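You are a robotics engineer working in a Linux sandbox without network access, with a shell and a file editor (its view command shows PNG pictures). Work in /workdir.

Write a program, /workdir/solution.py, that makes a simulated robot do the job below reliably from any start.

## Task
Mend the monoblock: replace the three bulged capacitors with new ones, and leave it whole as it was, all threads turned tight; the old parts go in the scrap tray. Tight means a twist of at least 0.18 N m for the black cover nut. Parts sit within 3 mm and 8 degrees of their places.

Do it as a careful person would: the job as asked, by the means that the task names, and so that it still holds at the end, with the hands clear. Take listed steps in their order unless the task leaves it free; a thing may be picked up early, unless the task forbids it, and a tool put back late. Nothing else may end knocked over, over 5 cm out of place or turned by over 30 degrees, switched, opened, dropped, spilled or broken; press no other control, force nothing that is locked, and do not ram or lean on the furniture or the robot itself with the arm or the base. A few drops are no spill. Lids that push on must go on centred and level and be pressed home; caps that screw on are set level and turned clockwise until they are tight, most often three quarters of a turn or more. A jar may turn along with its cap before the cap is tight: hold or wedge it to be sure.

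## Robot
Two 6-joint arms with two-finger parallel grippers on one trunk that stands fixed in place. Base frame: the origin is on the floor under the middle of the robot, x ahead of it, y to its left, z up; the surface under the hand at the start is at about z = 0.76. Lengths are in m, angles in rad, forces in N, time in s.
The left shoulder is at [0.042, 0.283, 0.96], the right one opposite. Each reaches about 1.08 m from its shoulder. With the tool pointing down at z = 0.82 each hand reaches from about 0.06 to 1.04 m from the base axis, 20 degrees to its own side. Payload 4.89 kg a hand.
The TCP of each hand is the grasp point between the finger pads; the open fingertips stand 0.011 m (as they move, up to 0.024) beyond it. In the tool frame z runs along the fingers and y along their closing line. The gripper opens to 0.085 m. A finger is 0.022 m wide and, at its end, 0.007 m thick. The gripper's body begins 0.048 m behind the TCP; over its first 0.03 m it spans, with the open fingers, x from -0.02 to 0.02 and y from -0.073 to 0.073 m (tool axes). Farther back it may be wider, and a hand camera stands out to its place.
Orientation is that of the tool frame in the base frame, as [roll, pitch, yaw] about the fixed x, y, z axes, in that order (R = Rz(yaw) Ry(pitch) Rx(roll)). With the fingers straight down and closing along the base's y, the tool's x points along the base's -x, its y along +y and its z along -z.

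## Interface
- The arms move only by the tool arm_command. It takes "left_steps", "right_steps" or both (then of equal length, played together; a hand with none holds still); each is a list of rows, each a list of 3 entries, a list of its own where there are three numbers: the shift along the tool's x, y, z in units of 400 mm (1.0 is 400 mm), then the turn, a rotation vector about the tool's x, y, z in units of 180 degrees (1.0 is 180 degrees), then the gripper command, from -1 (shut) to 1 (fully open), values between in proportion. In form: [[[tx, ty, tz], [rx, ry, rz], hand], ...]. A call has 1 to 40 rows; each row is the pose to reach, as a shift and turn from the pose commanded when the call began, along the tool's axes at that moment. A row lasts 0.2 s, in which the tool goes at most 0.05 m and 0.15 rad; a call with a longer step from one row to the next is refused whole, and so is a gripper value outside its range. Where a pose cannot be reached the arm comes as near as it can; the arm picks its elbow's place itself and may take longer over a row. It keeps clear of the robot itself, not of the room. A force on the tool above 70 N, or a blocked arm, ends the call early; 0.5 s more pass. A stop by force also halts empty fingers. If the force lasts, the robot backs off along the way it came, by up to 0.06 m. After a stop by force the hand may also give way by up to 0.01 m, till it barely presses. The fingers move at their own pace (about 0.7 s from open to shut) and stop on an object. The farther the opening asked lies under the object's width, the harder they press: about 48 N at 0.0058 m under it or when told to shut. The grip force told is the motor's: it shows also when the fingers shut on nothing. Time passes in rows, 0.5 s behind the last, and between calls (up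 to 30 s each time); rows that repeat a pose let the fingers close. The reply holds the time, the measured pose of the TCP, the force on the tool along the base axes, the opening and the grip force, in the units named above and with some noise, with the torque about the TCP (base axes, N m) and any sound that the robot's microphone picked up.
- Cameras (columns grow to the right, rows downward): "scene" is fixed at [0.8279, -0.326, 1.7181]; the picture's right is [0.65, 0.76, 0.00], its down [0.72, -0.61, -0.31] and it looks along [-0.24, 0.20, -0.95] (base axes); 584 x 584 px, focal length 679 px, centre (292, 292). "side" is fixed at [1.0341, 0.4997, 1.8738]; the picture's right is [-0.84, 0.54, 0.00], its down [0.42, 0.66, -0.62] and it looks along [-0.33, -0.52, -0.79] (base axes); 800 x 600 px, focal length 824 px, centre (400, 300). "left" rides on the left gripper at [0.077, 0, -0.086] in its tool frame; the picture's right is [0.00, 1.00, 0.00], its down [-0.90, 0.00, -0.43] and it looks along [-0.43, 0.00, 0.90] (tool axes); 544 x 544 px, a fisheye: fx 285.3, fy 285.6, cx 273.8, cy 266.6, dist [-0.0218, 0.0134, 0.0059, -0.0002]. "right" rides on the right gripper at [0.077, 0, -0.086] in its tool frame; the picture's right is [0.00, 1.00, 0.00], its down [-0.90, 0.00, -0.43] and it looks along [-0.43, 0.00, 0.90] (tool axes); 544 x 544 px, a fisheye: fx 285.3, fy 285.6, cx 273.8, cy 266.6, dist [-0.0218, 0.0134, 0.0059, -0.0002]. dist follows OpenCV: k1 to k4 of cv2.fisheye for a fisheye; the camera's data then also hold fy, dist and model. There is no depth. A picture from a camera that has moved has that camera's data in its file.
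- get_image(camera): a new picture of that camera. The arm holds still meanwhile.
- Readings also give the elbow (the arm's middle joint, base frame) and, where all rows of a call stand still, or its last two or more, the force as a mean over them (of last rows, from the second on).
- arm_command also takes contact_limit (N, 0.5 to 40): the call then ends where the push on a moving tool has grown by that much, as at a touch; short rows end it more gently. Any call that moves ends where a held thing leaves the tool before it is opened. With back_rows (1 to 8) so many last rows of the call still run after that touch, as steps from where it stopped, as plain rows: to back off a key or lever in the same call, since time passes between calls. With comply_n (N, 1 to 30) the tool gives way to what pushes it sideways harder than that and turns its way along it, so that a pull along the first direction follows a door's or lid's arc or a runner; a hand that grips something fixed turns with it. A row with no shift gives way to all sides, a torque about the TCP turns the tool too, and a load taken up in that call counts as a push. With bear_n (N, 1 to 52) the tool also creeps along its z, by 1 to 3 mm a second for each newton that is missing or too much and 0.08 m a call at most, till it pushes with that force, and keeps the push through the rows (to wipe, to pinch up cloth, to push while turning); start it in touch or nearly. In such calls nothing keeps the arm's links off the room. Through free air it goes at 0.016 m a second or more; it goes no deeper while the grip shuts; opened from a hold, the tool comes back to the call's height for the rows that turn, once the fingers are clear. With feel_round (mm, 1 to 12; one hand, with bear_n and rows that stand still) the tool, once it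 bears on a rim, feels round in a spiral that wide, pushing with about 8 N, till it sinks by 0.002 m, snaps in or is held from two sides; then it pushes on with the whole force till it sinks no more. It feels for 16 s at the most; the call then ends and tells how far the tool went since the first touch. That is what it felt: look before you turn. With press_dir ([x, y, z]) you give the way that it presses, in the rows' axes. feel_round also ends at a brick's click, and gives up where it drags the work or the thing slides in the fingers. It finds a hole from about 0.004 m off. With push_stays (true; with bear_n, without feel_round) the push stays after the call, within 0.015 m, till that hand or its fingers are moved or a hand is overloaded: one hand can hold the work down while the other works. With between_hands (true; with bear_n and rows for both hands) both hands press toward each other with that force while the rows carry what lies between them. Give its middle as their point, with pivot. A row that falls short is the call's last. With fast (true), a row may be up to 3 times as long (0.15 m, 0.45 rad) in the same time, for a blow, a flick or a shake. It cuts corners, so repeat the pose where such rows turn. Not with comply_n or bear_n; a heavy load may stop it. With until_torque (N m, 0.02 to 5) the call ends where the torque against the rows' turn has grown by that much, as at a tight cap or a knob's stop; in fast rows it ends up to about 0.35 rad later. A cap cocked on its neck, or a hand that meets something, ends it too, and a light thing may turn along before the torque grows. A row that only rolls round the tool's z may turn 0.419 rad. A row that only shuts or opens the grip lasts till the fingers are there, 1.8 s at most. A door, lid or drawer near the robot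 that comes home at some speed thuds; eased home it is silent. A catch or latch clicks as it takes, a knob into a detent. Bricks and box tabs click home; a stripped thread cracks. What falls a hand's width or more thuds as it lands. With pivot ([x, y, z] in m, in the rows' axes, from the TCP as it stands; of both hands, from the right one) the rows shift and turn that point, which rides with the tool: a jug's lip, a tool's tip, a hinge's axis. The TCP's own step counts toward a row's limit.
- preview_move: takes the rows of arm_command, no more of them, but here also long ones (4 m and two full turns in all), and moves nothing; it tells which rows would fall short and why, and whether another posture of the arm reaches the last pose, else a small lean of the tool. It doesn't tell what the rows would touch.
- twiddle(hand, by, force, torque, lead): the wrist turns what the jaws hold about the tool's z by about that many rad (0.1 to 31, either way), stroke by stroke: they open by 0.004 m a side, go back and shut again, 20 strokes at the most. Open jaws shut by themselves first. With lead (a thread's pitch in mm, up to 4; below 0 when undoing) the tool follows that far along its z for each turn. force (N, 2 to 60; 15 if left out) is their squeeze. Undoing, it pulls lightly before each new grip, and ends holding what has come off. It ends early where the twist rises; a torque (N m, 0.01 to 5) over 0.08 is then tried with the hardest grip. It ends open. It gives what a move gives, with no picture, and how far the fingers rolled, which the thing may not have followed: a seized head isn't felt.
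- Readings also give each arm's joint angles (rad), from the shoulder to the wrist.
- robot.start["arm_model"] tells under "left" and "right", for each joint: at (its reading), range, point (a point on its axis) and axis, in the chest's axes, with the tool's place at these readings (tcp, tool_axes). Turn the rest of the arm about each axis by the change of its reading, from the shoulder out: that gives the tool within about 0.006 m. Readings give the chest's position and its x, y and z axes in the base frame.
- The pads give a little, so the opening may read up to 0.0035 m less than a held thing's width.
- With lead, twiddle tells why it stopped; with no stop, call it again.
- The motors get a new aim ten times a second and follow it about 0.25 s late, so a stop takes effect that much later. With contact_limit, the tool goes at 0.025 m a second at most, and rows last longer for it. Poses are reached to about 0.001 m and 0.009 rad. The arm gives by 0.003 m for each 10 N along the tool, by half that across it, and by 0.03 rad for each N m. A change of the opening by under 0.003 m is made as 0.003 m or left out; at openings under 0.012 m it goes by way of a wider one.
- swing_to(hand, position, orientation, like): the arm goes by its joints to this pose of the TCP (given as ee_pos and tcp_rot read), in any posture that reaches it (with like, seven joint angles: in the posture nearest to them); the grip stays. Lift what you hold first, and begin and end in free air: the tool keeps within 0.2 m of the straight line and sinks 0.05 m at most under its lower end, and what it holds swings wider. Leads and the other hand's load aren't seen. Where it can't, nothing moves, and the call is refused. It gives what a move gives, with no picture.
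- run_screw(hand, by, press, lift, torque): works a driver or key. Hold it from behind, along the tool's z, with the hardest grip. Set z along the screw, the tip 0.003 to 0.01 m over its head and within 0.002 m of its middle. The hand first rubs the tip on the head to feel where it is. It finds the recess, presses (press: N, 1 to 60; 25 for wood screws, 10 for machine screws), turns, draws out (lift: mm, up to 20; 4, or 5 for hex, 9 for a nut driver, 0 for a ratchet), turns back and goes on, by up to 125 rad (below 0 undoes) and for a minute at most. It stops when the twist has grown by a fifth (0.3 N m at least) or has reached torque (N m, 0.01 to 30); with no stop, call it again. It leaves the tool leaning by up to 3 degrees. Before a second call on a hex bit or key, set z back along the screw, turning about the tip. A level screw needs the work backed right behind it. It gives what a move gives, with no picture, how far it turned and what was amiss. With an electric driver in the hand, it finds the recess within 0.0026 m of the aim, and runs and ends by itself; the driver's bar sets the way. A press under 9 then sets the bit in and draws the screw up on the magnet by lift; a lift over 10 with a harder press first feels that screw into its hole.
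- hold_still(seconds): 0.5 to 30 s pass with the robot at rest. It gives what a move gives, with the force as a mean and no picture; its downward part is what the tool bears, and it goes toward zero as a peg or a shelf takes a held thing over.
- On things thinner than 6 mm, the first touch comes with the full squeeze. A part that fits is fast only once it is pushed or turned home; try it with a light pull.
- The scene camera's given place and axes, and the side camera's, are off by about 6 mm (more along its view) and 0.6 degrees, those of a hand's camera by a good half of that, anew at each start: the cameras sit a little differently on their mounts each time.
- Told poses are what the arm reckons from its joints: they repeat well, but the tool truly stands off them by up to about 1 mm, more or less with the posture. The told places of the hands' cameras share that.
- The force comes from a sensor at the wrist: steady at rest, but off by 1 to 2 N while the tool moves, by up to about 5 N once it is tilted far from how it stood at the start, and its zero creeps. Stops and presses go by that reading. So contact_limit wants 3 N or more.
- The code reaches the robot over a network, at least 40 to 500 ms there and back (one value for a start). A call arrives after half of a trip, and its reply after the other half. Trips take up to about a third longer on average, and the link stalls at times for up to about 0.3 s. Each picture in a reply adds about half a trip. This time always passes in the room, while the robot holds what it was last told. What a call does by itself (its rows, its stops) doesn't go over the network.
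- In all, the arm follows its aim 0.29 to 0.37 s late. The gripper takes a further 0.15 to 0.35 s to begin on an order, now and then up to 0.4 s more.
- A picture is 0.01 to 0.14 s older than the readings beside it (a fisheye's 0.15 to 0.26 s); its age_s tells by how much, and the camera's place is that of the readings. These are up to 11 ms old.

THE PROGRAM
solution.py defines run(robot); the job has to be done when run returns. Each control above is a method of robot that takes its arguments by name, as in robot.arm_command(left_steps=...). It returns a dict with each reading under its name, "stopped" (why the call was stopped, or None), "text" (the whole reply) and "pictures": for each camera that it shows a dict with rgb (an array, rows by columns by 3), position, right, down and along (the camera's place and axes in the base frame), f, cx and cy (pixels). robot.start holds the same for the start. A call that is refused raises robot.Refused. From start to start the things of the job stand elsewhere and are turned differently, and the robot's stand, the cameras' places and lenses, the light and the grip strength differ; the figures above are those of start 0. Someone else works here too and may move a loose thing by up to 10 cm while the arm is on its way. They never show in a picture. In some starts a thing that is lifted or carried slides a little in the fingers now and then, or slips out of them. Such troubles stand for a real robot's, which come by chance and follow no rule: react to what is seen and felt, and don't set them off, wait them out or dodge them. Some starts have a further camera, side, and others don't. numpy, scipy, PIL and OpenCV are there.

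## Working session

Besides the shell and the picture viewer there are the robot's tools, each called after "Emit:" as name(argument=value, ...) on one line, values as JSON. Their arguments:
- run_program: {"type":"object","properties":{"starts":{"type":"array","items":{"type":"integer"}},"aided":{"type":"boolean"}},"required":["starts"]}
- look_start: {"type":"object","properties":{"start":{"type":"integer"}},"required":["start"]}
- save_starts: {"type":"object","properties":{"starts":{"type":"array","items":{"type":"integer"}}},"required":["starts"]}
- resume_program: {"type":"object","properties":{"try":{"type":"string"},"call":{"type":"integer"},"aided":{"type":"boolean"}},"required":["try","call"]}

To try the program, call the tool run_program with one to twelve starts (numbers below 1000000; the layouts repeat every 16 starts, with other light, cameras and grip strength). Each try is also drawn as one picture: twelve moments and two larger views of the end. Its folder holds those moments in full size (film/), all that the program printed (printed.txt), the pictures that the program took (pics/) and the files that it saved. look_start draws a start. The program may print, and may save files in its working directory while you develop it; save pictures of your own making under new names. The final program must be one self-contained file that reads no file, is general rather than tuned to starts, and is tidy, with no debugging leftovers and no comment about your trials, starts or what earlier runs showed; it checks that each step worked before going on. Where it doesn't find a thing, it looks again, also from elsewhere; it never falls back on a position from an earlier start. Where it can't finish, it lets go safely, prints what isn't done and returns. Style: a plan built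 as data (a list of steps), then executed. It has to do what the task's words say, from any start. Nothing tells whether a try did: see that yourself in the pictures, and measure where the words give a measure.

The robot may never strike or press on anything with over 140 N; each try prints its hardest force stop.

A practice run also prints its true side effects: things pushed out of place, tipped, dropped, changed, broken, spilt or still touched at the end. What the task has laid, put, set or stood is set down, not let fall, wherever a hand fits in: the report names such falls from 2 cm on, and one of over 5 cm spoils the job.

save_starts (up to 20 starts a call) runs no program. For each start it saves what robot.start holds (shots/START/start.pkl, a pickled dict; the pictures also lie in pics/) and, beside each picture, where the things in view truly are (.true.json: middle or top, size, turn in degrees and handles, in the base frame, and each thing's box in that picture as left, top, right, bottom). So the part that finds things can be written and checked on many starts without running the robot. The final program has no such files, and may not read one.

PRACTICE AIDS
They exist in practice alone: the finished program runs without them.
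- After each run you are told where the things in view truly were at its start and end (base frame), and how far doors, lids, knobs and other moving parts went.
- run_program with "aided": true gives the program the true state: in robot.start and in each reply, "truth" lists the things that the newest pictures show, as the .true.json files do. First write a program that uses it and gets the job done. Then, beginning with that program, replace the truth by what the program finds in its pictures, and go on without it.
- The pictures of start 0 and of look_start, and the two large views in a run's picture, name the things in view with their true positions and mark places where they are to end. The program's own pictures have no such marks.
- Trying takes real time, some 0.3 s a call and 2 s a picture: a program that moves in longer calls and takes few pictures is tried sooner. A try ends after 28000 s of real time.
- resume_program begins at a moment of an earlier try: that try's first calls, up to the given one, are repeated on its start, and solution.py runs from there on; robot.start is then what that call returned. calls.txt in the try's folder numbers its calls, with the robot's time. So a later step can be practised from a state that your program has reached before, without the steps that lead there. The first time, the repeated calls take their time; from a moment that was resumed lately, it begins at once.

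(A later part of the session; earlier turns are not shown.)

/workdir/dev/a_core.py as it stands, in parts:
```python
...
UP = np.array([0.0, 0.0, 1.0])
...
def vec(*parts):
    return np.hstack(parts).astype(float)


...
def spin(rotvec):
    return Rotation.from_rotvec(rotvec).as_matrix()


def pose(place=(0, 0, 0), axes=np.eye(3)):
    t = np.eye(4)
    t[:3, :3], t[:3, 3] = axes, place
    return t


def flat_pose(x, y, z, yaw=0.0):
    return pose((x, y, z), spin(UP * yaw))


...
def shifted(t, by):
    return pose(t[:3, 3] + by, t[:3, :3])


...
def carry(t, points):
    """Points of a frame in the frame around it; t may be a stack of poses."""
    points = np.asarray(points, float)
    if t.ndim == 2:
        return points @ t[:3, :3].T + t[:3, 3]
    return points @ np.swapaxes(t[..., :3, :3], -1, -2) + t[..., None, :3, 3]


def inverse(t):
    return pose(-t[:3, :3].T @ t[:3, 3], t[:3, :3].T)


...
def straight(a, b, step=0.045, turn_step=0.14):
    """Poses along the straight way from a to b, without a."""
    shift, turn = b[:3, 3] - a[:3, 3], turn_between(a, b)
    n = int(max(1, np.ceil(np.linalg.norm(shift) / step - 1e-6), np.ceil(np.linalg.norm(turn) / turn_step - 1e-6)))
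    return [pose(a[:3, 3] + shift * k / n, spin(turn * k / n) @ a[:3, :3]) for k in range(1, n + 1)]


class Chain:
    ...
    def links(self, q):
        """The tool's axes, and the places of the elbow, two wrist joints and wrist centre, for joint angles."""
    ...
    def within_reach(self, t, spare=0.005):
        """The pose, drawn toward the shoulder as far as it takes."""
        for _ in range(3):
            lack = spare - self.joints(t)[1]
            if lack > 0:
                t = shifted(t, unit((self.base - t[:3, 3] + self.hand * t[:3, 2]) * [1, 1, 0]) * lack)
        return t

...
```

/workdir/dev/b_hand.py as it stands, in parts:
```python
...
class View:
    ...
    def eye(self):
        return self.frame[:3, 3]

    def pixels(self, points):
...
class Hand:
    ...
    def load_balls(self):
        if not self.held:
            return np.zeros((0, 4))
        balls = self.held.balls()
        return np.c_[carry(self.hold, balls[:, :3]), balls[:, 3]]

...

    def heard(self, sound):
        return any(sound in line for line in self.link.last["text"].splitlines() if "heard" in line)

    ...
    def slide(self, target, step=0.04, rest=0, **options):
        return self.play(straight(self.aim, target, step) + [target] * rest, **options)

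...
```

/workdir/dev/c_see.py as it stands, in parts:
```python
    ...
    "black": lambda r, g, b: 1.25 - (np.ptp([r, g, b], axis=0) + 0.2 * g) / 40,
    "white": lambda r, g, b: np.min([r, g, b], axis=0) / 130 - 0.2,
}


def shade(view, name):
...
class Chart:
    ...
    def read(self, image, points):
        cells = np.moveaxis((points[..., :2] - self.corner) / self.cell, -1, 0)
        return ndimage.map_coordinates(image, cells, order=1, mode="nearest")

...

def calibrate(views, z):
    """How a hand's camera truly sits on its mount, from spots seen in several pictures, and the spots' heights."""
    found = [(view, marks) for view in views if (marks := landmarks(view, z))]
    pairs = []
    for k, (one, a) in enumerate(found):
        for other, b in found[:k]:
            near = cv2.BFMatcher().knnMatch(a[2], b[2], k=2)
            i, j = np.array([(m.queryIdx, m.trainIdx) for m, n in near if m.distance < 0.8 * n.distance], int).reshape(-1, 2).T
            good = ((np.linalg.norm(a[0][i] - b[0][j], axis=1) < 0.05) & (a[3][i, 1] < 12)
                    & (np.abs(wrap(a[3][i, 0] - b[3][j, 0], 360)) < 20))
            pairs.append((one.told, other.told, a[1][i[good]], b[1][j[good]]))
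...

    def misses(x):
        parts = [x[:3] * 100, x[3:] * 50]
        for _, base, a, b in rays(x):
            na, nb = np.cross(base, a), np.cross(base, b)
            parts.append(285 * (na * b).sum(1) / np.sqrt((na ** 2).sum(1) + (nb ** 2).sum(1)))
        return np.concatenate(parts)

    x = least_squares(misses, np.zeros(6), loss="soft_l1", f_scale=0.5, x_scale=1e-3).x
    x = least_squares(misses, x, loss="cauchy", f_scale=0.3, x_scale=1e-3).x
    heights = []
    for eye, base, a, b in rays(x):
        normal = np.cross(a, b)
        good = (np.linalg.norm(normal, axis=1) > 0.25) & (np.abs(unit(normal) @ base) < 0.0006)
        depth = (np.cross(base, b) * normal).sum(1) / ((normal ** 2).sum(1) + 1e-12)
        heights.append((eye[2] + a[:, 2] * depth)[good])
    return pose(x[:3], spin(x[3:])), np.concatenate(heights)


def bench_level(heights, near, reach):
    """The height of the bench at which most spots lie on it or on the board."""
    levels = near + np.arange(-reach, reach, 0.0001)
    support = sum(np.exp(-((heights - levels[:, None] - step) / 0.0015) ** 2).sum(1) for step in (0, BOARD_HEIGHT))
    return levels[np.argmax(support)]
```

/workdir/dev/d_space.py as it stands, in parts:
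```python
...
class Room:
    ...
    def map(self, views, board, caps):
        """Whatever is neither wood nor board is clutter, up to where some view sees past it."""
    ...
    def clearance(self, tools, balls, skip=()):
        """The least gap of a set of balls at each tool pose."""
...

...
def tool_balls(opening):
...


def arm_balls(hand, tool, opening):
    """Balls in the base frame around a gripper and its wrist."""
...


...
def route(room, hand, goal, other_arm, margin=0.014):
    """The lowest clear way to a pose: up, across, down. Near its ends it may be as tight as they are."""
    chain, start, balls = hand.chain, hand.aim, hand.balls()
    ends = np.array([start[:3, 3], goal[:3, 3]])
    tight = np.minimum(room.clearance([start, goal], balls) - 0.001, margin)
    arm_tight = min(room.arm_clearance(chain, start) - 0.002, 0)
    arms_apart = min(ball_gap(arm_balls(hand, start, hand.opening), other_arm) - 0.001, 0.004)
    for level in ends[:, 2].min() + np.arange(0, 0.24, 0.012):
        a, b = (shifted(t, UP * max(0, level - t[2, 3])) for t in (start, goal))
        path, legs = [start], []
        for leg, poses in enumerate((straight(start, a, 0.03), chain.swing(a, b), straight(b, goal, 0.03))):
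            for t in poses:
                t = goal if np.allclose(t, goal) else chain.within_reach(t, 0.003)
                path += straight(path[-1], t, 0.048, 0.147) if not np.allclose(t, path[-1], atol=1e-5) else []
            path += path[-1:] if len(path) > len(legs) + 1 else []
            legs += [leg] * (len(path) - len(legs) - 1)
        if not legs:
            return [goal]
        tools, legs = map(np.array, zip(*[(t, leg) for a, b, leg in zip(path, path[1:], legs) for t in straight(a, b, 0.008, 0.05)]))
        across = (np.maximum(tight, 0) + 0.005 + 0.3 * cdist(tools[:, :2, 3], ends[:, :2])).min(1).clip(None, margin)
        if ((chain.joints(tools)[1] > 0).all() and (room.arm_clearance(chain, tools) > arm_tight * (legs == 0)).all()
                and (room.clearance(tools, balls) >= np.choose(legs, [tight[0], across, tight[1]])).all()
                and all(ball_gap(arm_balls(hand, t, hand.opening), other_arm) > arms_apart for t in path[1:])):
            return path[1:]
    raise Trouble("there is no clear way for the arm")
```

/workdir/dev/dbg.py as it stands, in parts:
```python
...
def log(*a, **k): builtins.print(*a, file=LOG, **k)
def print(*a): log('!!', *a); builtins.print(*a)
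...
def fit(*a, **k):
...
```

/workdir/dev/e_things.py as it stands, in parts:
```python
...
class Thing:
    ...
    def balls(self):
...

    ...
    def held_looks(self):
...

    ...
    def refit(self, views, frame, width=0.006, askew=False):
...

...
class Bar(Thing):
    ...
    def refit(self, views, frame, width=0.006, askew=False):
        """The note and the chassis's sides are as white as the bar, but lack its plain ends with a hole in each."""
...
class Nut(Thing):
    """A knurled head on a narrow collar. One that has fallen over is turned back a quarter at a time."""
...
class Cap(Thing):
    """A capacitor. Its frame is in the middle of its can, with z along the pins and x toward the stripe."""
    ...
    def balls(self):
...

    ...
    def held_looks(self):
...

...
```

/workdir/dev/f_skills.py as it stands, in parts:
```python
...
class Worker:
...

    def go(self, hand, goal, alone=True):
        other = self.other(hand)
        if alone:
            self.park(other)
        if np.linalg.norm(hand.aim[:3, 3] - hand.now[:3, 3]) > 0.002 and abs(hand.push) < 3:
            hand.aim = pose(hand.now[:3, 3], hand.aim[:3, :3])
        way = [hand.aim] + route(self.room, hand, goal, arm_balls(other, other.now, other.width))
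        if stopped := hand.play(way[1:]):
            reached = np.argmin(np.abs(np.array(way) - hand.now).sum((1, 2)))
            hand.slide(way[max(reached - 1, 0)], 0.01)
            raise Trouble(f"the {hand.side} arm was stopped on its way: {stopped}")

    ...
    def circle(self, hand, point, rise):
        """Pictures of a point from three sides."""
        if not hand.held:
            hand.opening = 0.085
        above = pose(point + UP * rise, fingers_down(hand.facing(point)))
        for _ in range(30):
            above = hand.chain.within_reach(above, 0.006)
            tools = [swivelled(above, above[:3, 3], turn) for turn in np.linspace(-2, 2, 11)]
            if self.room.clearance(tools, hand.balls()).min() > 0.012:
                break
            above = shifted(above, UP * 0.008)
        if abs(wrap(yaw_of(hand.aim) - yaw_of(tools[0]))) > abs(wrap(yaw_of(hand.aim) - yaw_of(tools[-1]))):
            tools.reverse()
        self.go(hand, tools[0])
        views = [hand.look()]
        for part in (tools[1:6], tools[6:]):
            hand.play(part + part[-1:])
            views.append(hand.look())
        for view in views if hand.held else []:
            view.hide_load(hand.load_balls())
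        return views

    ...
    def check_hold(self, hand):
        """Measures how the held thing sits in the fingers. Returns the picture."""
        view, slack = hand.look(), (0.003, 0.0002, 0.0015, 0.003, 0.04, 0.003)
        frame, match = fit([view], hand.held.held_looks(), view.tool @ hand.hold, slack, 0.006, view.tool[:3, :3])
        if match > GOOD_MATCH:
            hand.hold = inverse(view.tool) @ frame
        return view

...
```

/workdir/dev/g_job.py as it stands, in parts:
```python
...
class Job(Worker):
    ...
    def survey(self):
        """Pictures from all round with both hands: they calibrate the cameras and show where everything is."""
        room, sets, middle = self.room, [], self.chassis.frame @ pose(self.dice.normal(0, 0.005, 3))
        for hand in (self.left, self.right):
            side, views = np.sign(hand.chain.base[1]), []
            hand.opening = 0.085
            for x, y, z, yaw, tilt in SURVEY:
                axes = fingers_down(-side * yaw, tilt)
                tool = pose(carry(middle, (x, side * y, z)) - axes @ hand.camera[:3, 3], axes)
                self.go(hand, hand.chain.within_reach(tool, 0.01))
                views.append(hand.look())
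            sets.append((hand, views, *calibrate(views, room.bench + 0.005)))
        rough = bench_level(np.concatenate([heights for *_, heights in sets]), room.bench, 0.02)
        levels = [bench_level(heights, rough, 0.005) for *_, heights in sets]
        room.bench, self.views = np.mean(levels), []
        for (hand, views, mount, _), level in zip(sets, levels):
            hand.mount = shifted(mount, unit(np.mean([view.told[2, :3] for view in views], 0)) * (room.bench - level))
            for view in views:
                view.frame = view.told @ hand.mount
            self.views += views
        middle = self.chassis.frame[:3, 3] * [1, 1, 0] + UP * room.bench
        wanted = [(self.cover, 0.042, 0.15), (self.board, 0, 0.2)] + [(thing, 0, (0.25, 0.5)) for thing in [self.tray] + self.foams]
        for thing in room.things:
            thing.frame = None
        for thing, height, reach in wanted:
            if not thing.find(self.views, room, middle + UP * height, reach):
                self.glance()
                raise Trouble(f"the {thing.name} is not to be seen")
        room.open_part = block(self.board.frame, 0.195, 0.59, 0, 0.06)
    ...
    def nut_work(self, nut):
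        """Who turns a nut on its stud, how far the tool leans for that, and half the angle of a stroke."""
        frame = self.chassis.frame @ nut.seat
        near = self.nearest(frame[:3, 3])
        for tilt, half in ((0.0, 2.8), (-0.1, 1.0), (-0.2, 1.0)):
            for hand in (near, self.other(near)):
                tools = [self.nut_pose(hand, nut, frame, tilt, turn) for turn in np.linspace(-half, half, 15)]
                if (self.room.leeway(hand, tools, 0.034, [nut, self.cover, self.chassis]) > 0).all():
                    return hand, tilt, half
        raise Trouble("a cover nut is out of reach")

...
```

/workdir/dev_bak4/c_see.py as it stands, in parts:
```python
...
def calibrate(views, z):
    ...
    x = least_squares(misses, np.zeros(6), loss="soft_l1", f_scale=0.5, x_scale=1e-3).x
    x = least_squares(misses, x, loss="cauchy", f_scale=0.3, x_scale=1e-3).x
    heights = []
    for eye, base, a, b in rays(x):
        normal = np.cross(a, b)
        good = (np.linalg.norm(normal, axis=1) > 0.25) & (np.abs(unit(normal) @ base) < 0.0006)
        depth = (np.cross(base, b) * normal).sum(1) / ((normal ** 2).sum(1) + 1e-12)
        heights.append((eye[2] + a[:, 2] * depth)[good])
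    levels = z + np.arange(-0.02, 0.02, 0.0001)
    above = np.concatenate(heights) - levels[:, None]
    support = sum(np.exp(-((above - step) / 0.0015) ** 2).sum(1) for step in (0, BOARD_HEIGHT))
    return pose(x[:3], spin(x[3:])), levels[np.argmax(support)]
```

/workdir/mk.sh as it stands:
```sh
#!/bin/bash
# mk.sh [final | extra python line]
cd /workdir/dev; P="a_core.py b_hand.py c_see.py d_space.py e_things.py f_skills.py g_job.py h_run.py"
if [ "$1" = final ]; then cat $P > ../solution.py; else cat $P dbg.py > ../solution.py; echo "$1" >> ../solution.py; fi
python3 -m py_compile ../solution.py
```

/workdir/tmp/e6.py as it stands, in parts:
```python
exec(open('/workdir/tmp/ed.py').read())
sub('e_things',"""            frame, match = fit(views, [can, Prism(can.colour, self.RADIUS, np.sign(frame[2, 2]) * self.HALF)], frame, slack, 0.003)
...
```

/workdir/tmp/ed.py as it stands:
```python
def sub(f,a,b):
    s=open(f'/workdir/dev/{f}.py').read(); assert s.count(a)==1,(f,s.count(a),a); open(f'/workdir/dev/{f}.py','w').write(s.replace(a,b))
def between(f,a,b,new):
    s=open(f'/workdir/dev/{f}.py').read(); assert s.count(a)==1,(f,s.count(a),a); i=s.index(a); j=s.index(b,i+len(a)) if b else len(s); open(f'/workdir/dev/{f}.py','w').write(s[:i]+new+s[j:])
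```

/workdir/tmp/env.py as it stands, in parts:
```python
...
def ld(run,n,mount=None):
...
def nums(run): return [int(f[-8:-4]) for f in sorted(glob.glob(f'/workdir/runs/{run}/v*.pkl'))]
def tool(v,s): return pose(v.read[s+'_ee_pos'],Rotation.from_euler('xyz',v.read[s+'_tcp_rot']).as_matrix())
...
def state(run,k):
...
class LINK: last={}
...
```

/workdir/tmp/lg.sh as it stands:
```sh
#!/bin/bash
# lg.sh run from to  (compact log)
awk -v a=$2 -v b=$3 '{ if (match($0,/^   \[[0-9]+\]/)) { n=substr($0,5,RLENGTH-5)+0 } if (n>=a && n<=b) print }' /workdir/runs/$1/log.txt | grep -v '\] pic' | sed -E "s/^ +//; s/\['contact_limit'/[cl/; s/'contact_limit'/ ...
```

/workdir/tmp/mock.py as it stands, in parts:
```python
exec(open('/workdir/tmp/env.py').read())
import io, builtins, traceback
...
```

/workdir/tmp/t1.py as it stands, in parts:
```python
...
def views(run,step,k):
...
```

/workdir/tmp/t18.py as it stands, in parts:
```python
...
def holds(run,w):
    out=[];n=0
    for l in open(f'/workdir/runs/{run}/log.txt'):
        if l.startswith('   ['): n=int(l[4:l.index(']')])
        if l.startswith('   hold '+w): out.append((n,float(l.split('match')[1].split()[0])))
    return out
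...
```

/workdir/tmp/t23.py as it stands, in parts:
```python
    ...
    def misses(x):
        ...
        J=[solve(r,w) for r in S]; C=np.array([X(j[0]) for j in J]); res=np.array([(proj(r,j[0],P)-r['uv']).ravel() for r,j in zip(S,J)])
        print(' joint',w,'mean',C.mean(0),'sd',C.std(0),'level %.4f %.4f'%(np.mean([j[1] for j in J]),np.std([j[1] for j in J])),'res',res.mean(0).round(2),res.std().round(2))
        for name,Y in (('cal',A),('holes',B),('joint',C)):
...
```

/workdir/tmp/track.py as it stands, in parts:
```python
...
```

```bash
cd /workdir; cat > /tmp/e.py <<'EOF'
exec(open('tmp/ed.py').read())
sub('c_see', '''def calibrate(views, z):
    """How a hand's camera truly sits on its mount, from spots seen in several pictures, and the spots' heights."""
''', '''def dark_dots(views, pixels):
    """The middles of the dark dots that all these pictures have near those pixels."""
    grey = cv2.GaussianBlur(np.log(np.median([view.rgb.mean(2) for view in views], 0) + 5), (0, 0), 1)
    dark = cv2.morphologyEx(grey, cv2.MORPH_BLACKHAT, cv2.getStructuringElement(cv2.MORPH_ELLIPSE, (15, 15)))
    windows = [cv2.getRectSubPix(cv2.GaussianBlur(dark, (0, 0), 2.5), (27, 27), tuple(pixel)) for pixel in pixels]
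    return pixels - 13 + [ndimage.center_of_mass(np.maximum(window - 0.6 * window.max(), 1e-9))[::-1] for window in windows]


def calibrate(views, z):
    """How a hand's camera truly sits on its mount, from spots seen in several pictures and from the holes in the
    open gripper's links. Returns the mount and the spots' heights."""
''')
sub('c_see', '''    x = least_squares(misses, np.zeros(6), loss="soft_l1", f_scale=0.5, x_scale=1e-3).x
    x = least_squares(misses, x, loss="cauchy", f_scale=0.3, x_scale=1e-3).x
''', '''    def holes(x, view=views[0]):
        return view.pixels(carry(view.frame @ inverse(view.told @ pose(x[:3], spin(x[3:]))) @ view.tool, LINK_HOLES))

    x = least_squares(misses, np.zeros(6), loss="soft_l1", f_scale=0.5, x_scale=1e-3).x
    x = least_squares(misses, x, loss="cauchy", f_scale=0.3, x_scale=1e-3).x
    dots = dark_dots(views, holes(x))
    both = least_squares(lambda x: vec(misses(x), np.repeat(holes(x) - dots, 30)), x, loss="soft_l1", f_scale=0.5, x_scale=1e-3).x
    x = both if np.abs(holes(both) - dots).max() < 1.2 else x
''')
sub('c_see', '''    "white": lambda r, g, b: np.min([r, g, b], axis=0) / 130 - 0.2,
}
''', '''    "white": lambda r, g, b: np.min([r, g, b], axis=0) / 130 - 0.2,
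}
LINK_HOLES = np.array([(0.0195, side * y, z) for y, z in ((0.02949, -0.05844), (0.02387, -0.06497)) for side in (-1, 1)])
''')
sub('g_job', "room, sets, middle = self.room, [], self.chassis.frame @ pose(self.dice.normal(0, 0.005, 3))\n", "room, middle = self.room, self.chassis.frame @ pose(self.dice.normal(0, 0.005, 3))\n        heights, self.views = [], []\n")
between('g_job', "            sets.append((hand, views,", "        middle = self.chassis.frame[:3, 3] * [1, 1, 0]", '''            hand.mount, spots = calibrate(views, room.bench + 0.005)
            for view in views:
                view.frame = view.told @ hand.mount
            heights, self.views = vec(heights, spots), self.views + views
        room.bench = bench_level(heights, room.bench)
''')
sub('c_see', "def bench_level(heights, near, reach):", "def bench_level(heights, near):")
sub('c_see', "np.arange(-reach, reach, 0.0001)", "np.arange(-0.02, 0.02, 0.0001)")
EOF
python3 /tmp/e.py; sed -n '/def survey/,/def hunt/p' dev/g_job.py; grep -n "calibrate\|bench_level" tmp/mock.py dev/dbg.py; grep -n "def vec" -A4 dev/a_core.py; cat > tmp/t24.py <<'EOF'
exec(open('/workdir/tmp/env.py').read())
def holds(run,w):
    out=[];n=0
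    for l in open(f'/workdir/runs/{run}/log.txt'):
        if l.startswith('   ['): n=int(l[4:l.index(']')])
        if l.startswith('   hold '+w): out.append((n,float(l.split('match')[1].split()[0])))
    return out
for run in sys.argv[1:]:
    s=run; ns=nums(run)
    v=[v for v in (ld(run,n,np.eye(4)) for n in ns[:4]) if v.cam=='right'][0]; cam=inverse(v.tool)@v.told
    V=[v for v in (ld(run,n,np.eye(4)) for n in ns if 4<n<=38) if v.cam=='right']
    for v in V: v.tool=v.told@inverse(cam)
    mount,h=calibrate(V,0.765); s+=' level %.4f'%bench_level(h,0.76)
    for w,th in (('new',Cap('blue')),('cover nut',Nut(pose()))):
        R=[]
        for n,m in holds(run,w)[:14]:
            v=ld(run,n,mount)
            if v.cam!='right': continue
            v.tool=v.told@inverse(cam)
            f,mm=fit([v],th.held_looks(),v.tool@v.hold[1],(0.003,0.0015,0.0015,0.003,0.04,0.003),0.006,v.tool[:3,:3])
            m2=fit([v],th.held_looks(),v.tool@v.hold[1],(0.003,0.0002,0.0015,0.003,0.04,0.003),0.006,v.tool[:3,:3])[1]
            R.append((1000*((inverse(v.tool)@f)[1,3]),m,mm,m2))
        r=np.array(R)
        if len(r): s+=' | %s n%d dy %.2f sd %.2f match %.2f -> %.2f, %.2f'%(w[:5],len(r),np.median(r[:,0]),r[:,0].std(),*np.median(r[:,1:],0))
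    print(s)
EOF
python3 tmp/t24.py 029_start43 028_start39 028_start44 029_start48 027_start41 029_start59 029_start51 029_start53
```

```text
    def survey(self):
        """Pictures from all round with both hands: they calibrate the cameras and show where everything is."""
        room, middle = self.room, self.chassis.frame @ pose(self.dice.normal(0, 0.005, 3))
        heights, self.views = [], []
        for hand in (self.left, self.right):
            side, views = np.sign(hand.chain.base[1]), []
            hand.opening = 0.085
            for x, y, z, yaw, tilt in SURVEY:
                axes = fingers_down(-side * yaw, tilt)
                tool = pose(carry(middle, (x, side * y, z)) - axes @ hand.camera[:3, 3], axes)
                self.go(hand, hand.chain.within_reach(tool, 0.01))
                views.append(hand.look())
            hand.mount, spots = calibrate(views, room.bench + 0.005)
            for view in views:
                view.frame = view.told @ hand.mount
            heights, self.views = vec(heights, spots), self.views + views
        room.bench = bench_level(heights, room.bench)
        middle = self.chassis.frame[:3, 3] * [1, 1, 0] + UP * room.bench
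        wanted = [(self.cover, 0.042, 0.15), (self.board, 0, 0.2)] + [(thing, 0, (0.25, 0.5)) for thing in [self.tray] + self.foams]
        for thing in room.things:
            thing.frame = None
        for thing, height, reach in wanted:
            if not thing.find(self.views, room, middle + UP * height, reach):
                self.glance()
                raise Trouble(f"the {thing.name} is not to be seen")
        room.open_part = block(self.board.frame, 0.195, 0.59, 0, 0.06)
        self.follow(self.cover)
        self.note_spares(self.views)
        if len(self.loose) < len(SOCKETS):
            self.hunt()

    def hunt(self):
23:def vec(*parts):
24-    return np.hstack(parts).astype(float)
25-
26-
27-def unit(v):
029_start43 level 0.7596 | new n14 dy 0.05 sd 0.10 match 0.20 -> 0.37, 0.38 | cover n4 dy -0.02 sd 0.10 match 0.57 -> 0.92, 0.92
028_start39 level 0.7609 | new n12 dy 0.09 sd 0.12 match 0.29 -> 0.58, 0.54 | cover n2 dy 0.09 sd 0.09 match 0.64 -> 0.89, 0.88
028_start44 level 0.7605 | cover n2 dy 0.05 sd 0.06 match 0.35 -> 0.90, 0.89
029_start48 level 0.7602 | new n11 dy -0.25 sd 0.14 match 0.66 -> 0.68, 0.59 | cover n2 dy -0.33 sd 0.01 match 0.83 -> 0.84, 0.80
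027_start41 level 0.7602 | new n12 dy 0.09 sd 0.27 match 0.39 -> 0.64, 0.64 | cover n1 dy 0.01 sd 0.00 match 0.73 -> 0.91, 0.91
029_start59 level 0.7600 | new n13 dy 0.03 sd 0.15 match 0.48 -> 0.67, 0.67 | cover n4 dy -0.07 sd 0.05 match 0.76 -> 0.93, 0.93
029_start51 level 0.7602 | new n14 dy -0.05 sd 0.16 match 0.45 -> 0.49, 0.50 | cover n2 dy -0.01 sd 0.01 match 0.79 -> 0.86, 0.86
029_start53 level 0.7599 | new n14 dy 0.07 sd 0.18 match 0.43 -> 0.57, 0.56 | cover n2 dy -0.07 sd 0.05 match 0.77 -> 0.89, 0.89
```

```bash
cd /workdir; sed -i 's/(0.003, 0.0002, 0.0015, 0.003, 0.04, 0.003)/(0.003, 0.0004, 0.0015, 0.003, 0.04, 0.003)/' dev/f_skills.py; bash tmp/lg.sh 029_start43 1283 1350 150 | grep -v ' n6 '; bash tmp/lg.sh 029_start59 526 536 150;  bash tmp/lg.sh 029_start46 502 508 150; sed -n '/^class Nut/,/^def /p' dev/e_things.py; sed -n '/^class Thing/,/^class [A-Z]/p' dev/e_things.py
```

```text
[1283] 2081.7 R n3 0.8885 -0.1092 0.9187 y1.563 F 0.1 0.6 -0.4 Tz 0.01 w 0.0237 0.1  
== step 14 screw a cover nut tight call 1283 wall 2829
nut_work cover nut<0.7678 0.0301 0.7728 y89.9> -> (right -0.1000 1.0000) 
[1284] 2084.4 R n8 0.8729 -0.0347 0.9015 y2.438 F -0.4 -0.3 -0.6 Tz 0.01 w 0.0848 0.1  
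locate right cover<0.8896 -0.1095 0.8038 y0.0> [0.    0.083 0.053] ->  
[1296] 2096.8 R n3 0.7671 0.0300 0.9066 y2.566 F 0.0 0.2 0.0 Tz 0.01 w 0.0848 0.1  
[1302] 2103.2 R n3 0.7682 0.0284 0.8532 y-1.437 F 0.0 0.8 -0.2 Tz 0.01 w 0.0848 0.1  
[1308] 2109.7 R n4 0.7669 0.0302 0.9766 y2.562 F 0.1 0.6 -0.3 Tz 0.01 w 0.0848 0.0  
!! screw a cover nut tight: the cover nut is not to be seen
nut_work cover nut<0.7678 0.0301 0.7728 y89.9> -> (right -0.2000 1.0000) 
[1314] 2116.6 R n5 0.8730 -0.0340 0.9012 y-1.557 F -0.1 0.8 -0.2 Tz 0.01 w 0.0848 0.0  
locate right cover<0.8884 -0.1097 0.8046 y-0.4> [0.    0.083 0.053] ->  
[1320] 2122.6 R n5 0.7669 0.0302 0.8365 y2.566 F 0.2 0.9 -0.5 Tz 0.0 w 0.0848 0.1  
[1326] 2128.9 R n3 0.7676 0.0297 0.9066 y-1.433 F 0.1 1.0 -0.7 Tz 0.01 w 0.0848 0.1  
[1332] 2135.2 R n3 0.7685 0.0289 0.8606 y2.564 F 0.3 1.4 -0.1 Tz 0.02 w 0.0848 0.0  
[1338] 2141.7 R n4 0.7673 0.0302 0.9767 y-1.435 F 0.1 0.8 -0.3 Tz 0.0 w 0.0848 0.1  
!! screw a cover nut tight: the cover nut is not to be seen
nut_work cover nut<0.7678 0.0301 0.7728 y89.9> -> (right -0.2000 1.0000) 
[1344] 2148.5 R n5 0.8725 -0.0346 0.9020 y2.447 F -0.1 0.7 -1.0 Tz 0.02 w 0.0848 0.1  
locate right cover<0.8885 -0.1094 0.8053 y-0.3> [0.    0.083 0.053] ->  
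[527] 1073.0 R n6 0.9091 -0.1094 0.8834 y0.353 F 0.6 1.4 0.2 Tz 0.01 w 0.0852 0.1  
[529] 1075.5 R n6 0.9087 -0.1099 0.8840 y-1.650 F 0.9 1.5 -0.2 Tz -0.02 w 0.0852 0.0  
locate right chassis<0.8883 -0.1094 0.7719 y-0.1> [0.022 0.    0.052] ->  
socket 0.0000 -> <0.0220 0.0000 0.0370 y90.0> 
choose new capacitor<0.9079 -0.3388 0.7995 y90.3> arr192 arr192 -> (right <0.0007 -0.0012 -0.0166 y-60.0 z[-0.03  0.05  1.  ]> 0.0380) cpu 0.3
[531] 1079.5 R n10 0.9047 -0.3363 0.8553 y-0.513 F 1.0 2.0 -0.3 Tz -0.01 w 0.038 0.1  
sight new capacitor<0.9079 -0.3388 0.7995 y90.3> -> None m0.55
!! fit a new capacitor: the new capacitor is no longer where it was
[533] 1081.0 R n1 0.9047 -0.3358 0.8554 y-0.515 F 0.8 1.7 -0.5 Tz -0.02 w 0.038 0.0  
[534] 1082.5 R n1 0.9047 -0.3355 0.8556 y-0.515 F 0.9 1.7 -0.3 Tz -0.01 w 0.046 0.1  
[535] 1084.7 R n6 0.9034 -0.3356 0.8855 y-0.515 F 0.7 1.6 -0.3 Tz -0.01 w 0.046 0.0 {cl: 15} 
choose new capacitor<0.9858 -0.2002 0.7765 y0.0> [] [] -> None cpu 0.0
[536] 1088.0 R n12 0.9080 -0.3389 0.8496 y-1.905 F 0.5 1.4 -0.3 Tz -0.02 w 0.0852 0.1  
[503] 982.0 R n6 0.8095 -0.0595 0.8825 y-1.553 F 0.2 0.0 0.0 Tz -0.02 w 0.0851 0.0  
locate right chassis<0.7877 -0.0596 0.7716 y-0.1> [0.022 0.    0.052] ->  
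socket 0.0000 -> <0.0220 0.0000 0.0370 y90.0> 
choose new capacitor<0.8079 -0.2124 0.7990 y94.4> arr192 arr192 -> (right <0.0000 0.0000 -0.0166 y-45.0> 0.0380) cpu 0.3
[505] 986.1 R n10 0.8078 -0.2122 0.8553 y-0.706 F 0.4 0.0 -0.3 Tz 0.01 w 0.0377 0.0  
sight new capacitor<0.8079 -0.2124 0.7990 y94.4> -> <0.8083 -0.2120 0.7990 y94.4> m0.58
[507] 988.1 R n2 0.8078 -0.2120 0.8375 y-0.706 F 0.0 -0.4 0.0 Tz 0.0 w 0.0377 0.0 {cl: 5} 
[508] 990.6 R n8 0.8080 -0.2121 0.8152 y-0.706 F -0.4 0.0 0.1 Tz 0.0 w 0.0377 0.1 {cl: 4.0} 
class Nut(Thing):
    """A knurled head on a narrow collar. One that has fallen over is turned back a quarter at a time."""

    RADIUS, COLLAR, HEAD = 0.012, 0.0048, 0.0094
    FLIP = pose(UP * 2 * HEAD, spin([np.pi, 0, 0]))
    name = "cover nut"
    looks = [Prism("black", RADIUS, COLLAR, 0.014)]
    shape = [post(RADIUS, 0.014)]
    width, grip_height, clear_height = 2 * RADIUS, 0.004, 0.007
    least_match = 0.6

    def search(self, views, room, centre, reach, count=4):
        """A fallen one is also sought on its head, and on its edge, where the collar hides some of its outline."""
        found = super().search(views, room, centre, reach, count)
        for level in {room.bench + BOARD_HEIGHT, room.floor(centre, [self])} if self.fallen else ():
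            for seed in candidates(views, self.looks[0], level, centre, reach, count):
                for way in [-UP, *heading(np.arange(4) * np.pi / 4)]:
                    frame = axial_frame(seed[:3, 3] + UP * self.HEAD, way) @ pose(-UP * self.HEAD)
                    frame, match = self.refit(views, self.refit(views, frame, 0.012, True)[0], 0.004, True)
                    found.append((frame, match * (1.2 if abs(frame[2, 2]) < 0.2 else 0.85)))
        return found

    def steadied(self, frame, views, room):
        """The collar's side shows in the head's height where it lies, and in its outline where it stands on edge."""
        def collar_shows(frame):
            rim = carry(frame, heading(np.arange(12) * np.pi / 6) * 0.006 + UP * 0.0015)
            return sum((np.clip(view.sample(shade(view, "black"), rim), 0.3, 0.9) - 0.9) @ view.sample(view.usable, rim) for view in views)

        if not self.fallen:
            return frame
        if abs(frame[2, 2]) < 0.8:
            return max((frame, frame @ self.FLIP), key=collar_shows)
        head = carry(frame, UP * self.HEAD)
        upright = not 0 < head[2] - room.floor(head, [self]) < self.HEAD - self.COLLAR / 2
        return frame if upright == (frame[2, 2] > 0) else frame @ self.FLIP

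    def resting(self, yaw, hold):
        if hold[2, 2] < 0:
            return super().resting(yaw, hold)
        return on_its_side(self.RADIUS, yaw, hold) @ pose(-UP * self.HEAD)

    def top_grasps(self, tilts):
        ways = grid(np.arange(24) * np.pi / 12, tilts)
        return np.array([self.grasp(yaw, tilt) for yaw, tilt in ways]), np.abs(ways[:, 1])

    def grasps(self):
        grasps, costs = self.top_grasps(np.arange(-4, 5) * 0.15)
        from_below = [self.FLIP @ pose(UP * 0.011, fingers_down(yaw, side * np.pi / 4)) @ pose((0.004 * side, 0, -tip_depth(self.width)))
                      for yaw, side in grid(np.arange(24) * np.pi / 12, (1, -1))]
        return np.concatenate([grasps, from_below]), vec(costs, np.full(len(from_below), 3))


def cap_grasp(azimuth, lean, side, along, depth):
class Thing:
    """A thing that stands flat; its frame is at its foot. The first of its looks is what it is sought by."""

    name, looks, shape = "", [], []
    width = grip_height = clear_height = 0.0
    least_match, play = GOOD_MATCH, 0.003

    def __init__(self, seat=None):
        self.frame, self.seat, self.mounted = None, seat, seat is not None
        self.fallen, self.misses = False, 0

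    def solids(self):
        return [block(self.frame, *solid) for solid in self.shape]

    def balls(self):
        half_x, half_y, top = self.shape[0][:3]
        size = half_x - 0.002 if self.looks[0].radius else (half_x - 0.002, half_y - 0.002)
        rim = Prism("", size, 0, count=max(12, int((half_x + half_y) / 0.003))).points
        return np.vstack([np.c_[rim + UP * z, np.full(len(rim), 0.002)] for z in np.linspace(0.002, top, int(top / 0.02) + 2)])

    def middle(self):
        return carry(self.frame, UP * self.looks[0].high)

    def held_looks(self):
        return self.looks

    def drop(self, frame):
        self.frame, self.mounted, self.fallen = flat_pose(*frame[:3, 3], yaw_of(frame)), False, True

    def refit(self, views, frame, width=0.006, askew=False):
        return fit(views, self.looks, frame, (0.01, 0.01, 0.012, 0.3, 0.3, 0.1) if askew else (0.01, 0.01, 0.001, 0, 0, 0.1), width)

    def search(self, views, room, centre, reach, count=4):
        """Where the pictures show such a thing: frames and matches. What has fallen may lie askew on anything."""
        board = room.bench + BOARD_HEIGHT
        levels = set() if self.mounted else {room.bench, board, room.floor(centre, [self])}
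        levels |= set() if self.seat is None else {board + self.seat[2, 3]}
        found = [self.refit(views, seed, 0.01) for level in levels
                 for seed in candidates(views, self.looks[0], level, centre, reach, count)]
        for level in board + np.arange(0, 0.09, 0.015) if self.fallen else ():
            for seed in candidates(views, self.looks[0], level, centre, reach, count):
                frame, match = self.refit(views, self.refit(views, seed, 0.012, True)[0], 0.005, True)
                if frame[2, 2] > 0.998:
                    frame, match = self.refit(views, flat_pose(*frame[:3, 3], yaw_of(frame)), 0.003)
                found.append((frame, 0.85 * match * (room.bench - 0.002 < frame[2, 3] < board + 0.1 and frame[2, 2] > 0.8)))
        return found

    def find(self, views, room, centre=None, reach=0.13, outside=()):
        """Updates its frame from the pictures; tells whether they show it, outside the solids given."""
        known = self.frame
        found = self.search(views, room, known[:3, 3] if centre is None else centre, reach)
        if known is not None:
            frame, match = self.refit(views, known)
            found.append((frame, 1.15 * match))
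        rivals = [*outside, *(other.solids()[0] for other in room.things if other is not self and other.frame is not None
                              and other.looks[0].colour == self.looks[0].colour)]
        found = [(frame, match) for frame, match in found if match > self.least_match and room.holds(frame[:3, 3])
                 and all(outline_distance(rival, frame[:3, 3]) > 0.002 for rival in rivals)]
        if found:
            self.frame = self.steadied(max(found, key=lambda one: one[1])[0], views, room)
        return bool(found)

    def steadied(self, frame, views, room):
        """The frame turned by halves to the way the thing was known to face."""
        facing = 0.0 if self.frame is None else yaw_of(self.frame)
        return frame @ flat_pose(0, 0, 0, np.pi * (abs(wrap(yaw_of(frame) - facing)) > QUARTER))

    def span(self, grasp):
        return self.width

    def resting(self, yaw, hold):
        """Its frame when a hand that holds it so has set it down on the origin."""
        return flat_pose(0, 0, 0, yaw)

    def grasp(self, yaw, tilt):
        """A tool pose in its frame that takes it from above."""
        return backed(pose(UP * (self.grip_height + 0.006 * abs(tilt)), fingers_down(yaw, tilt)), tip_depth(self.width))

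    def grasps(self):
        """The ways to take it, and what each costs."""
        ways = grid((QUARTER, -QUARTER), (0, 0.1, -0.1, 0.2, -0.2))
        return np.array([self.grasp(yaw, tilt) for yaw, tilt in ways]), 3 * np.abs(ways[:, 1])


class Board(Thing):
```

```bash
cd /workdir; cat > tmp/t25.py <<'EOF'
exec(open('/workdir/tmp/env.py').read())
for run,k,a,b in (('029_start59',10,530,532),('029_start46',10,504,506)):
    job=state(run,k); room=job.room; v=ld(run,a); w=ld(run,b); LINK.last=dict(v.read); hand=job.right
    for t,(n,f) in zip(room.things,w.frames): t.frame=f
    hand.aim=v.tool; hand.opening=0.038; hand.held=None
    way=[hand.aim]+route(room,hand,w.tool,arm_balls(job.left,job.left.now,0.085))
    fine=[t for p,q in zip(way,way[1:]) for t in straight(p,q,0.004,0.05)]
    print(run,len(way)-1,[(o,room.clearance(fine,tool_balls(o)).min().round(4)) for o in (0.085,0.07,0.055,0.038)])
EOF
python3 tmp/t25.py; for r in runs/02[01789]_*; do python3 tmp/track.py ${r#runs/} | grep chassis | sed "s|^|${r#runs/}|"; done
```

```text
029_start59 10 [(0.085, np.float64(0.018)), (0.07, np.float64(0.0088)), (0.055, np.float64(0.0009)), (0.038, np.float64(-0.0035))]
029_start46 10 [(0.085, np.float64(0.0157)), (0.07, np.float64(0.007)), (0.055, np.float64(0.0009)), (0.038, np.float64(-0.003))]
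020_start0   monoblock chassis 402 -> 404 [-36. -33.  23.]
020_start12   monoblock chassis 584 -> 594 [ 2. -3.  0.]
020_start4   monoblock chassis 469 -> 471 [  6. -31.   2.]
021_start20   monoblock chassis 357 -> 390 [ 3.  0. -1.]
028_start45   monoblock chassis 353 -> 362 [ 6. -8. -4.]
028_start46   monoblock chassis 839 -> 850 [ 3. -3.  1.]
028_start59   monoblock chassis 492 -> 494 [  4. -24.   3.]
029_start46   monoblock chassis 504 -> 506 [ -3. -22.   6.]
029_start51   monoblock chassis 713 -> 723 [-3.  1.  2.]
029_start59   monoblock chassis 530 -> 532 [  9. -33.   1.]
```

```bash
cd /workdir; cat > /tmp/e.py <<'EOF'
exec(open('tmp/ed.py').read())
between('b_hand', "    def balls(self):", "    def heard(", '''    def balls(self, *openings):
        """Balls in the tool frame that wrap what the gripper holds, and itself: as it is, or at these openings."""
        openings = openings if openings and not self.held else [self.width]
        return np.vstack([*map(tool_balls, openings), self.load_balls()])

    def sweep(self):
        """The same for the fingers' whole way to the opening asked."""
        return self.balls(*np.linspace(self.width, self.opening, int(abs(self.opening - self.width) / 0.018 + 1.85)))

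''')
sub('d_space', "chain, start, balls = hand.chain, hand.aim, hand.balls()", "chain, start, balls = hand.chain, hand.aim, hand.sweep()")
sub('f_skills', "self.room.clearance(tools, hand.balls()).min() > 0.012", "self.room.clearance(tools, hand.balls(0.085)).min() > 0.012")
sub('f_skills', '''        way = [hand.aim] + route(''', '''        self.free_fingers(hand)
        way = [hand.aim] + route(''')
sub('f_skills', '''    def go(self, hand, goal, alone=True):''', '''    def free_fingers(self, hand):
        """Rises, with the fingers still, till they have room to go to the opening asked."""
        tools = [shifted(hand.aim, UP * z) for z in np.arange(0, 0.08, 0.01)]
        least = min(self.room.clearance(hand.aim, hand.balls()) - 0.001, 0.004)
        if rise := np.argmax(self.room.clearance(tools, hand.sweep()) > least):
            asked, hand.opening = hand.opening, hand.width
            hand.slide(hand.chain.within_reach(tools[rise], 0.002), 0.02)
            hand.opening = asked

    def go(self, hand, goal, alone=True):''')
EOF
python3 /tmp/e.py; grep -n "hand.balls\|\.opening = " dev/[a-h]_*.py; cat tmp/mock.py; cat tmp/mk_all.sh
```

```text
dev/b_hand.py:87:        self.opening = min(self.width, 0.085)
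dev/b_hand.py:216:        self.opening = opening
dev/f_skills.py:28:        least = min(self.room.clearance(hand.aim, hand.balls()) - 0.001, 0.004)
dev/f_skills.py:30:            asked, hand.opening = hand.opening, hand.width
dev/f_skills.py:32:            hand.opening = asked
dev/f_skills.py:52:            hand.opening = 0.085
dev/f_skills.py:57:            if self.room.clearance(tools, hand.balls(0.085)).min() > 0.012:
dev/f_skills.py:122:        hand.opening = opening
dev/g_job.py:72:            hand.opening = 0.085
dev/g_job.py:386:        holder.opening = 0.0
dev/g_job.py:530:            if not hand.held and self.room.clearance([hand.now], hand.balls())[0] < 0.02:
exec(open('/workdir/tmp/env.py').read())
import io, builtins, traceback
class Robot:
    class Refused(Exception): pass
    def __init__(self,s):
        self.start=pickle.load(open(f'/workdir/shots/{s}/start.pkl','rb')); self.r={k:v for k,v in self.start.items() if k not in('pictures','arm_model')}; self.calls=0
        self.chain={h:Chain(self.start,h) for h in('left','right')}; self.rows=0
    def arm_command(self,**a):
        h='left' if 'left_steps' in a else 'right'; r=self.r=dict(self.r); self.calls+=1
        t0=pose(r[h+'_ee_pos'],Rotation.from_euler('xyz',r[h+'_tcp_rot']).as_matrix()); prev=t0; r['text']=''; r['stopped']=None
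        for sh,ro,g in a[h+'_steps']:
            t=t0@pose(np.array(sh)*0.4,spin(np.array(ro)*np.pi)); d=inverse(prev)@t; rv=Rotation.from_matrix(d[:3,:3]).as_rotvec(); self.rows+=1
            if np.linalg.norm(d[:3,3])>0.0501 or np.linalg.norm(rv)>(0.419 if np.abs(rv[:2]).max()<0.01 else 0.1501): raise self.Refused('step')
            if self.chain[h].joints(t)[1]<0: r['text']='out of reach'; builtins.print('   OUT OF REACH',t[:3,3],traceback.extract_stack()[-6].name,traceback.extract_stack()[-5].name)
            elif abs(self.chain[h].joints(t)[0][5]-self.chain[h].joints(prev)[0][5])>1: builtins.print('   ROLL JUMP',traceback.extract_stack()[-5].name)
            prev=t
        r[h+'_ee_pos']=prev[:3,3].tolist(); r[h+'_tcp_rot']=Rotation.from_matrix(prev[:3,:3]).as_euler('xyz').tolist()
        w=(g+1)/2*0.085; r[h+'_grip_width']=max(w,self.stop.get(h,0))
        if w>self.stop.get(h,0): self.stop[h]=0
        r['t']+=0.2*len(a[h+'_steps'])+0.8
        return r
class Dummy:
    def __init__(self,tool): self.tool=tool; self.usable=np.ones(1)
    def hide_load(self,b): pass
def prepared(s):
    f=f'/workdir/tmp/prep{s}.pkl'
    if not os.path.exists(f):
        robot=Robot(s); job=Job(robot)
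        if s in ALL:
            vs,T=survey(s); job.views=vs; room=job.room; room.bench=0.76
            C=[t for t in T if t['name']=='finned cover'][0]['centre']; middle=vec(C[:2],0.76)
            for thing,height,reach in [(job.cover,0.042,0.15),(job.board,0,0.2)]+[(t,0,(0.25,0.5)) for t in [job.tray]+job.foams]: assert thing.find(vs,room,middle+UP*height,reach)
            job.follow(job.cover); job.note_spares(vs)
        else: job=state(f'017_start{s}',2); room=job.room; room.map(job.views,job.board,job.loose)
        pickle.dump(dict(bench=room.bench,frames=[t.frame for t in room.things if t not in job.spares],spares=[c.frame for c in job.spares],maps=(room.chart.__dict__,room.clutter,room.bare)),open(f,'wb'))
    d=pickle.load(open(f,'rb')); robot=Robot(s); robot.stop={}; job=Job(robot); room=job.room; room.bench=d['bench']
    for t,fr in zip(room.things,d['frames']): t.frame=fr
    for fr in d['spares']: job.spares.append(Cap('blue')); job.spares[-1].frame=fr
    room.things+=job.spares; room.chart=Chart.__new__(Chart); room.chart.__dict__=d['maps'][0]; room.clutter,room.bare=d['maps'][1:]
    return robot,job
def patch():
    Hand.look=lambda self: Dummy(self.now)
    Cap.refit=lambda self,views,frame,width=0: (frame,1.0); Bar.refit=lambda self,views,frame,*a: (frame,1.0)
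    def locate(self,hand,thing,spot=None,rise=0.05,outside=()): return self.circle(hand,thing.middle() if spot is None else carry(thing.frame,spot),rise)
    Worker.locate=locate; Worker.sight=lambda self,thing,view: thing.frame; Worker.check_hold=lambda self,hand: hand.look()
    def pinch(self,w): self.link.robot.stop[self.side]=w; self.grip(max(w-0.007,0)); return True
    Hand.pinch=pinch
    def lower(self,hand,frame,clear=0.0): hand.slide(frame@inverse(hand.hold)); return 0.0
    Worker.lower=lower
    Hand.press=lambda self,f: (self.shift(-UP*0.012), VERB and builtins.print("     press",self.aim[:3,3].round(3),self.aim[:3,2].round(2))); Hand.bear=lambda *a,**k: None
    Hand.holds_fast=lambda self: self.held is not None
    g=globals(); g['fit']=lambda views,parts,frame,*a: (frame,1.0)
    Tray.contents=lambda self,views: np.tile(self.floor[:1],(self.filled+100,1))
    Chassis.socket=lambda self,views,y: shifted(Cap.upright(QUARTER),(ROW,y,CIRCUIT))
    Bar.find=lambda *a,**k: True
    Cap.read_ends=lambda *a: None; Room.map=lambda *a: None
    def stripe(self,views,frame):
        if not hasattr(self,'marked'): self.marked=1; return frame@flat_pose(0,0,0,RNG.uniform(-3.1,3.1))
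        return frame
    Cap.read_stripe=stripe
    def hunt(self):
        for place in carry(self.board.frame, grid((0.15, -0.03), (0.24, 0.08, -0.08, -0.24), [0.03])): self.circle(self.nearest(place), place, 0.12)
    Job.hunt=hunt
    w=Job.wind
    def wind(self,hand,nut,angle,*a,**k): return w(self,hand,nut,angle,*a,**k) or ('until_torque' in k)
    Job.wind=wind
    Job.tighten=lambda self,hand,nut,free: setattr(nut,'frame',self.chassis.frame@nut.seat) or True
    for n in('pick','set_down','pull'):
        def mk(f,n=n):
            def h(self,*a,**k):
                r=f(self,*a,**k)
                if VERB and n=='set_down': builtins.print('     set',a[0].side,r,(a[0].aim@pose(UP*HOVER)@a[0].hold)[:3,3].round(3))
                if VERB and n=='pick': builtins.print('     pick',a[0].name,a[1].side,(a[1].aim@a[1].hold)[:3,3].round(3),'z',a[1].aim[:3,2].round(2),a[3])
                return r
            return h
        setattr(Job,n,mk(getattr(Job,n)))
RNG=np.random.default_rng(1); VERB=int(os.environ.get('V',0))
if __name__=='__main__':
    jobs=[(int(s),*prepared(int(s))) for s in sys.argv[1:]]; patch()
    for s,robot,job in jobs:
        t0=time.time(); print('=== start',s,len(job.spares))
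        for k,(name,action,*things) in list(enumerate(plan(job)))[2:]:
            for _ in range(3):
                try: action(*things); break
                except Trouble as e:
                    print('  step',k,name,':',e,[f.name for f in traceback.extract_tb(e.__traceback__)[1:]]); attempt('let go',job.let_go)
            else: break
        print('  done to',k,'calls',robot.calls,'t %.0f cpu %.0f'%(robot.r['t'],time.time()-t0))
cd /workdir; (python3 tmp/mock.py 0 1 2 4 7 8 9 > tmp/m1.txt 2>&1 & python3 tmp/mock.py 3 10 11 12 13 14 15 > tmp/m2.txt 2>&1; wait); cat tmp/m1.txt tmp/m2.txt | uniq -c | cut -c5-200
```

```bash
cd /workdir; sed -i 's/Hand.bear=lambda/Hand.feel_round=lambda/' tmp/mock.py; python3 tmp/t25.py; ./mk.sh; bash tmp/mk_all.sh | grep -v ===; cat > tmp/t26.py <<'EOF'
exec(open('/workdir/tmp/env.py').read())
run='029_start43'; ns=nums(run)
v=[v for v in (ld(run,n,np.eye(4)) for n in ns[:4]) if v.cam=='right'][0]; cam=inverse(v.tool)@v.told
V=[v for v in (ld(run,n,np.eye(4)) for n in ns if 4<n<=38) if v.cam=='right']
for v in V: v.tool=v.told@inverse(cam)
mount,h=calibrate(V,0.765); nut=Nut(pose())
for m in (None,mount):
    f,k=nut.refit([ld(run,n,m) for n in (1291,1293,1295)],flat_pose(0.7678,0.0301,0.7728 if m is None else 0.772)); print(f[:3,3],k)
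EOF
python3 tmp/t26.py; grep -B12 -A3 'did not close' runs/029_start49/log.txt | cut -c1-170
```

```text
029_start59 15 [(0.085, np.float64(0.03)), (0.07, np.float64(0.03)), (0.055, np.float64(0.026)), (0.038, np.float64(0.0196))]
029_start46 13 [(0.085, np.float64(0.0283)), (0.07, np.float64(0.0211)), (0.055, np.float64(0.0169)), (0.038, np.float64(0.0141))]
  1   done to 16 calls 335 t 745 cpu 37
  1   done to 16 calls 335 t 744 cpu 30
  1   done to 16 calls 350 t 776 cpu 34
  1   done to 16 calls 349 t 774 cpu 28
  1   done to 16 calls 351 t 785 cpu 24
  1   done to 16 calls 361 t 788 cpu 37
  1   done to 16 calls 348 t 768 cpu 38
  1   done to 16 calls 335 t 740 cpu 35
  1   done to 16 calls 335 t 736 cpu 32
  1   done to 16 calls 364 t 816 cpu 28
  1   done to 16 calls 350 t 781 cpu 30
  1   done to 16 calls 339 t 765 cpu 35
  1   done to 16 calls 363 t 805 cpu 34
  1   done to 16 calls 362 t 799 cpu 39
[0.7686 0.0295 0.7729] 0.39400476862183753
[0.7688 0.0293 0.7717] 0.7827562442837296
   [625] pic left
   locate left cover nut<0.6182 0.1098 0.7719 y-90.0 z[ 0. -0.  1.]> ->  
   choose cover nut<0.6182 0.1098 0.7719 y-90.0 z[ 0. -0.  1.]> arr24 arr24 -> (left <0.0000 0.0000 0.0277 y-105.0 z[ 0.  0. -1.]> 0.0370) cpu 0.1
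   [626] 1176.5 L n14 0.6185 0.1096 0.8386 y-0.264 F 0.6 -0.1 0.5 Tz -0.01 w 0.0367 0.1  
   [627] pic left
   sight cover nut<0.6182 0.1098 0.7719 y-90.0 z[ 0. -0.  1.]> -> <0.6176 0.1103 0.7719 y-90.0 z[ 0. -0.  1.]> m0.81
   [628] 1178.3 L n2 0.6184 0.1095 0.8209 y-0.262 F 0.6 0.1 0.8 Tz 0.0 w 0.0367 0.0 {'contact_limit': 5} 
   [629] 1179.6 L n2 0.6180 0.1103 0.8208 y-0.262 F 0.7 0.3 1.1 Tz 0.0 w 0.0371 0.0  
   [630] 1180.8 L n2 0.6182 0.1107 0.8220 y-0.262 F 0.5 0.2 0.4 Tz -0.01 w 0.0371 0.1  
   [631] 1182.0 L n2 0.6183 0.1095 0.8220 y-0.262 F 0.4 0.0 0.7 Tz -0.01 w 0.0367 0.0  
   [632] 1184.4 L n8 0.6185 0.1096 0.7996 y-0.262 F 1.1 0.4 1.0 Tz 0.0 w 0.0367 0.0 {'contact_limit': 4.0} 
   [633] 1186.3 L n1 0.6184 0.1096 0.7996 y-0.262 F 0.6 0.4 0.8 Tz 0.0 w 0.0171 0.0  
!! screw a cover nut tight: the fingers did not close on the cover nut
   [634] 1187.3 L n1 0.6184 0.1096 0.7996 y-0.262 F 0.8 0.4 0.8 Tz 0.0 w 0.0171 0.1  
   [635] 1188.5 L n1 0.6184 0.1095 0.7996 y-0.262 F 0.8 0.5 0.9 Tz 0.0 w 0.0248 0.0  
   [636] 1190.5 L n6 0.6187 0.1093 0.8302 y-0.262 F 0.5 0.2 0.2 Tz -0.02 w 0.0252 0.1 {'contact_limit': 15} 
```

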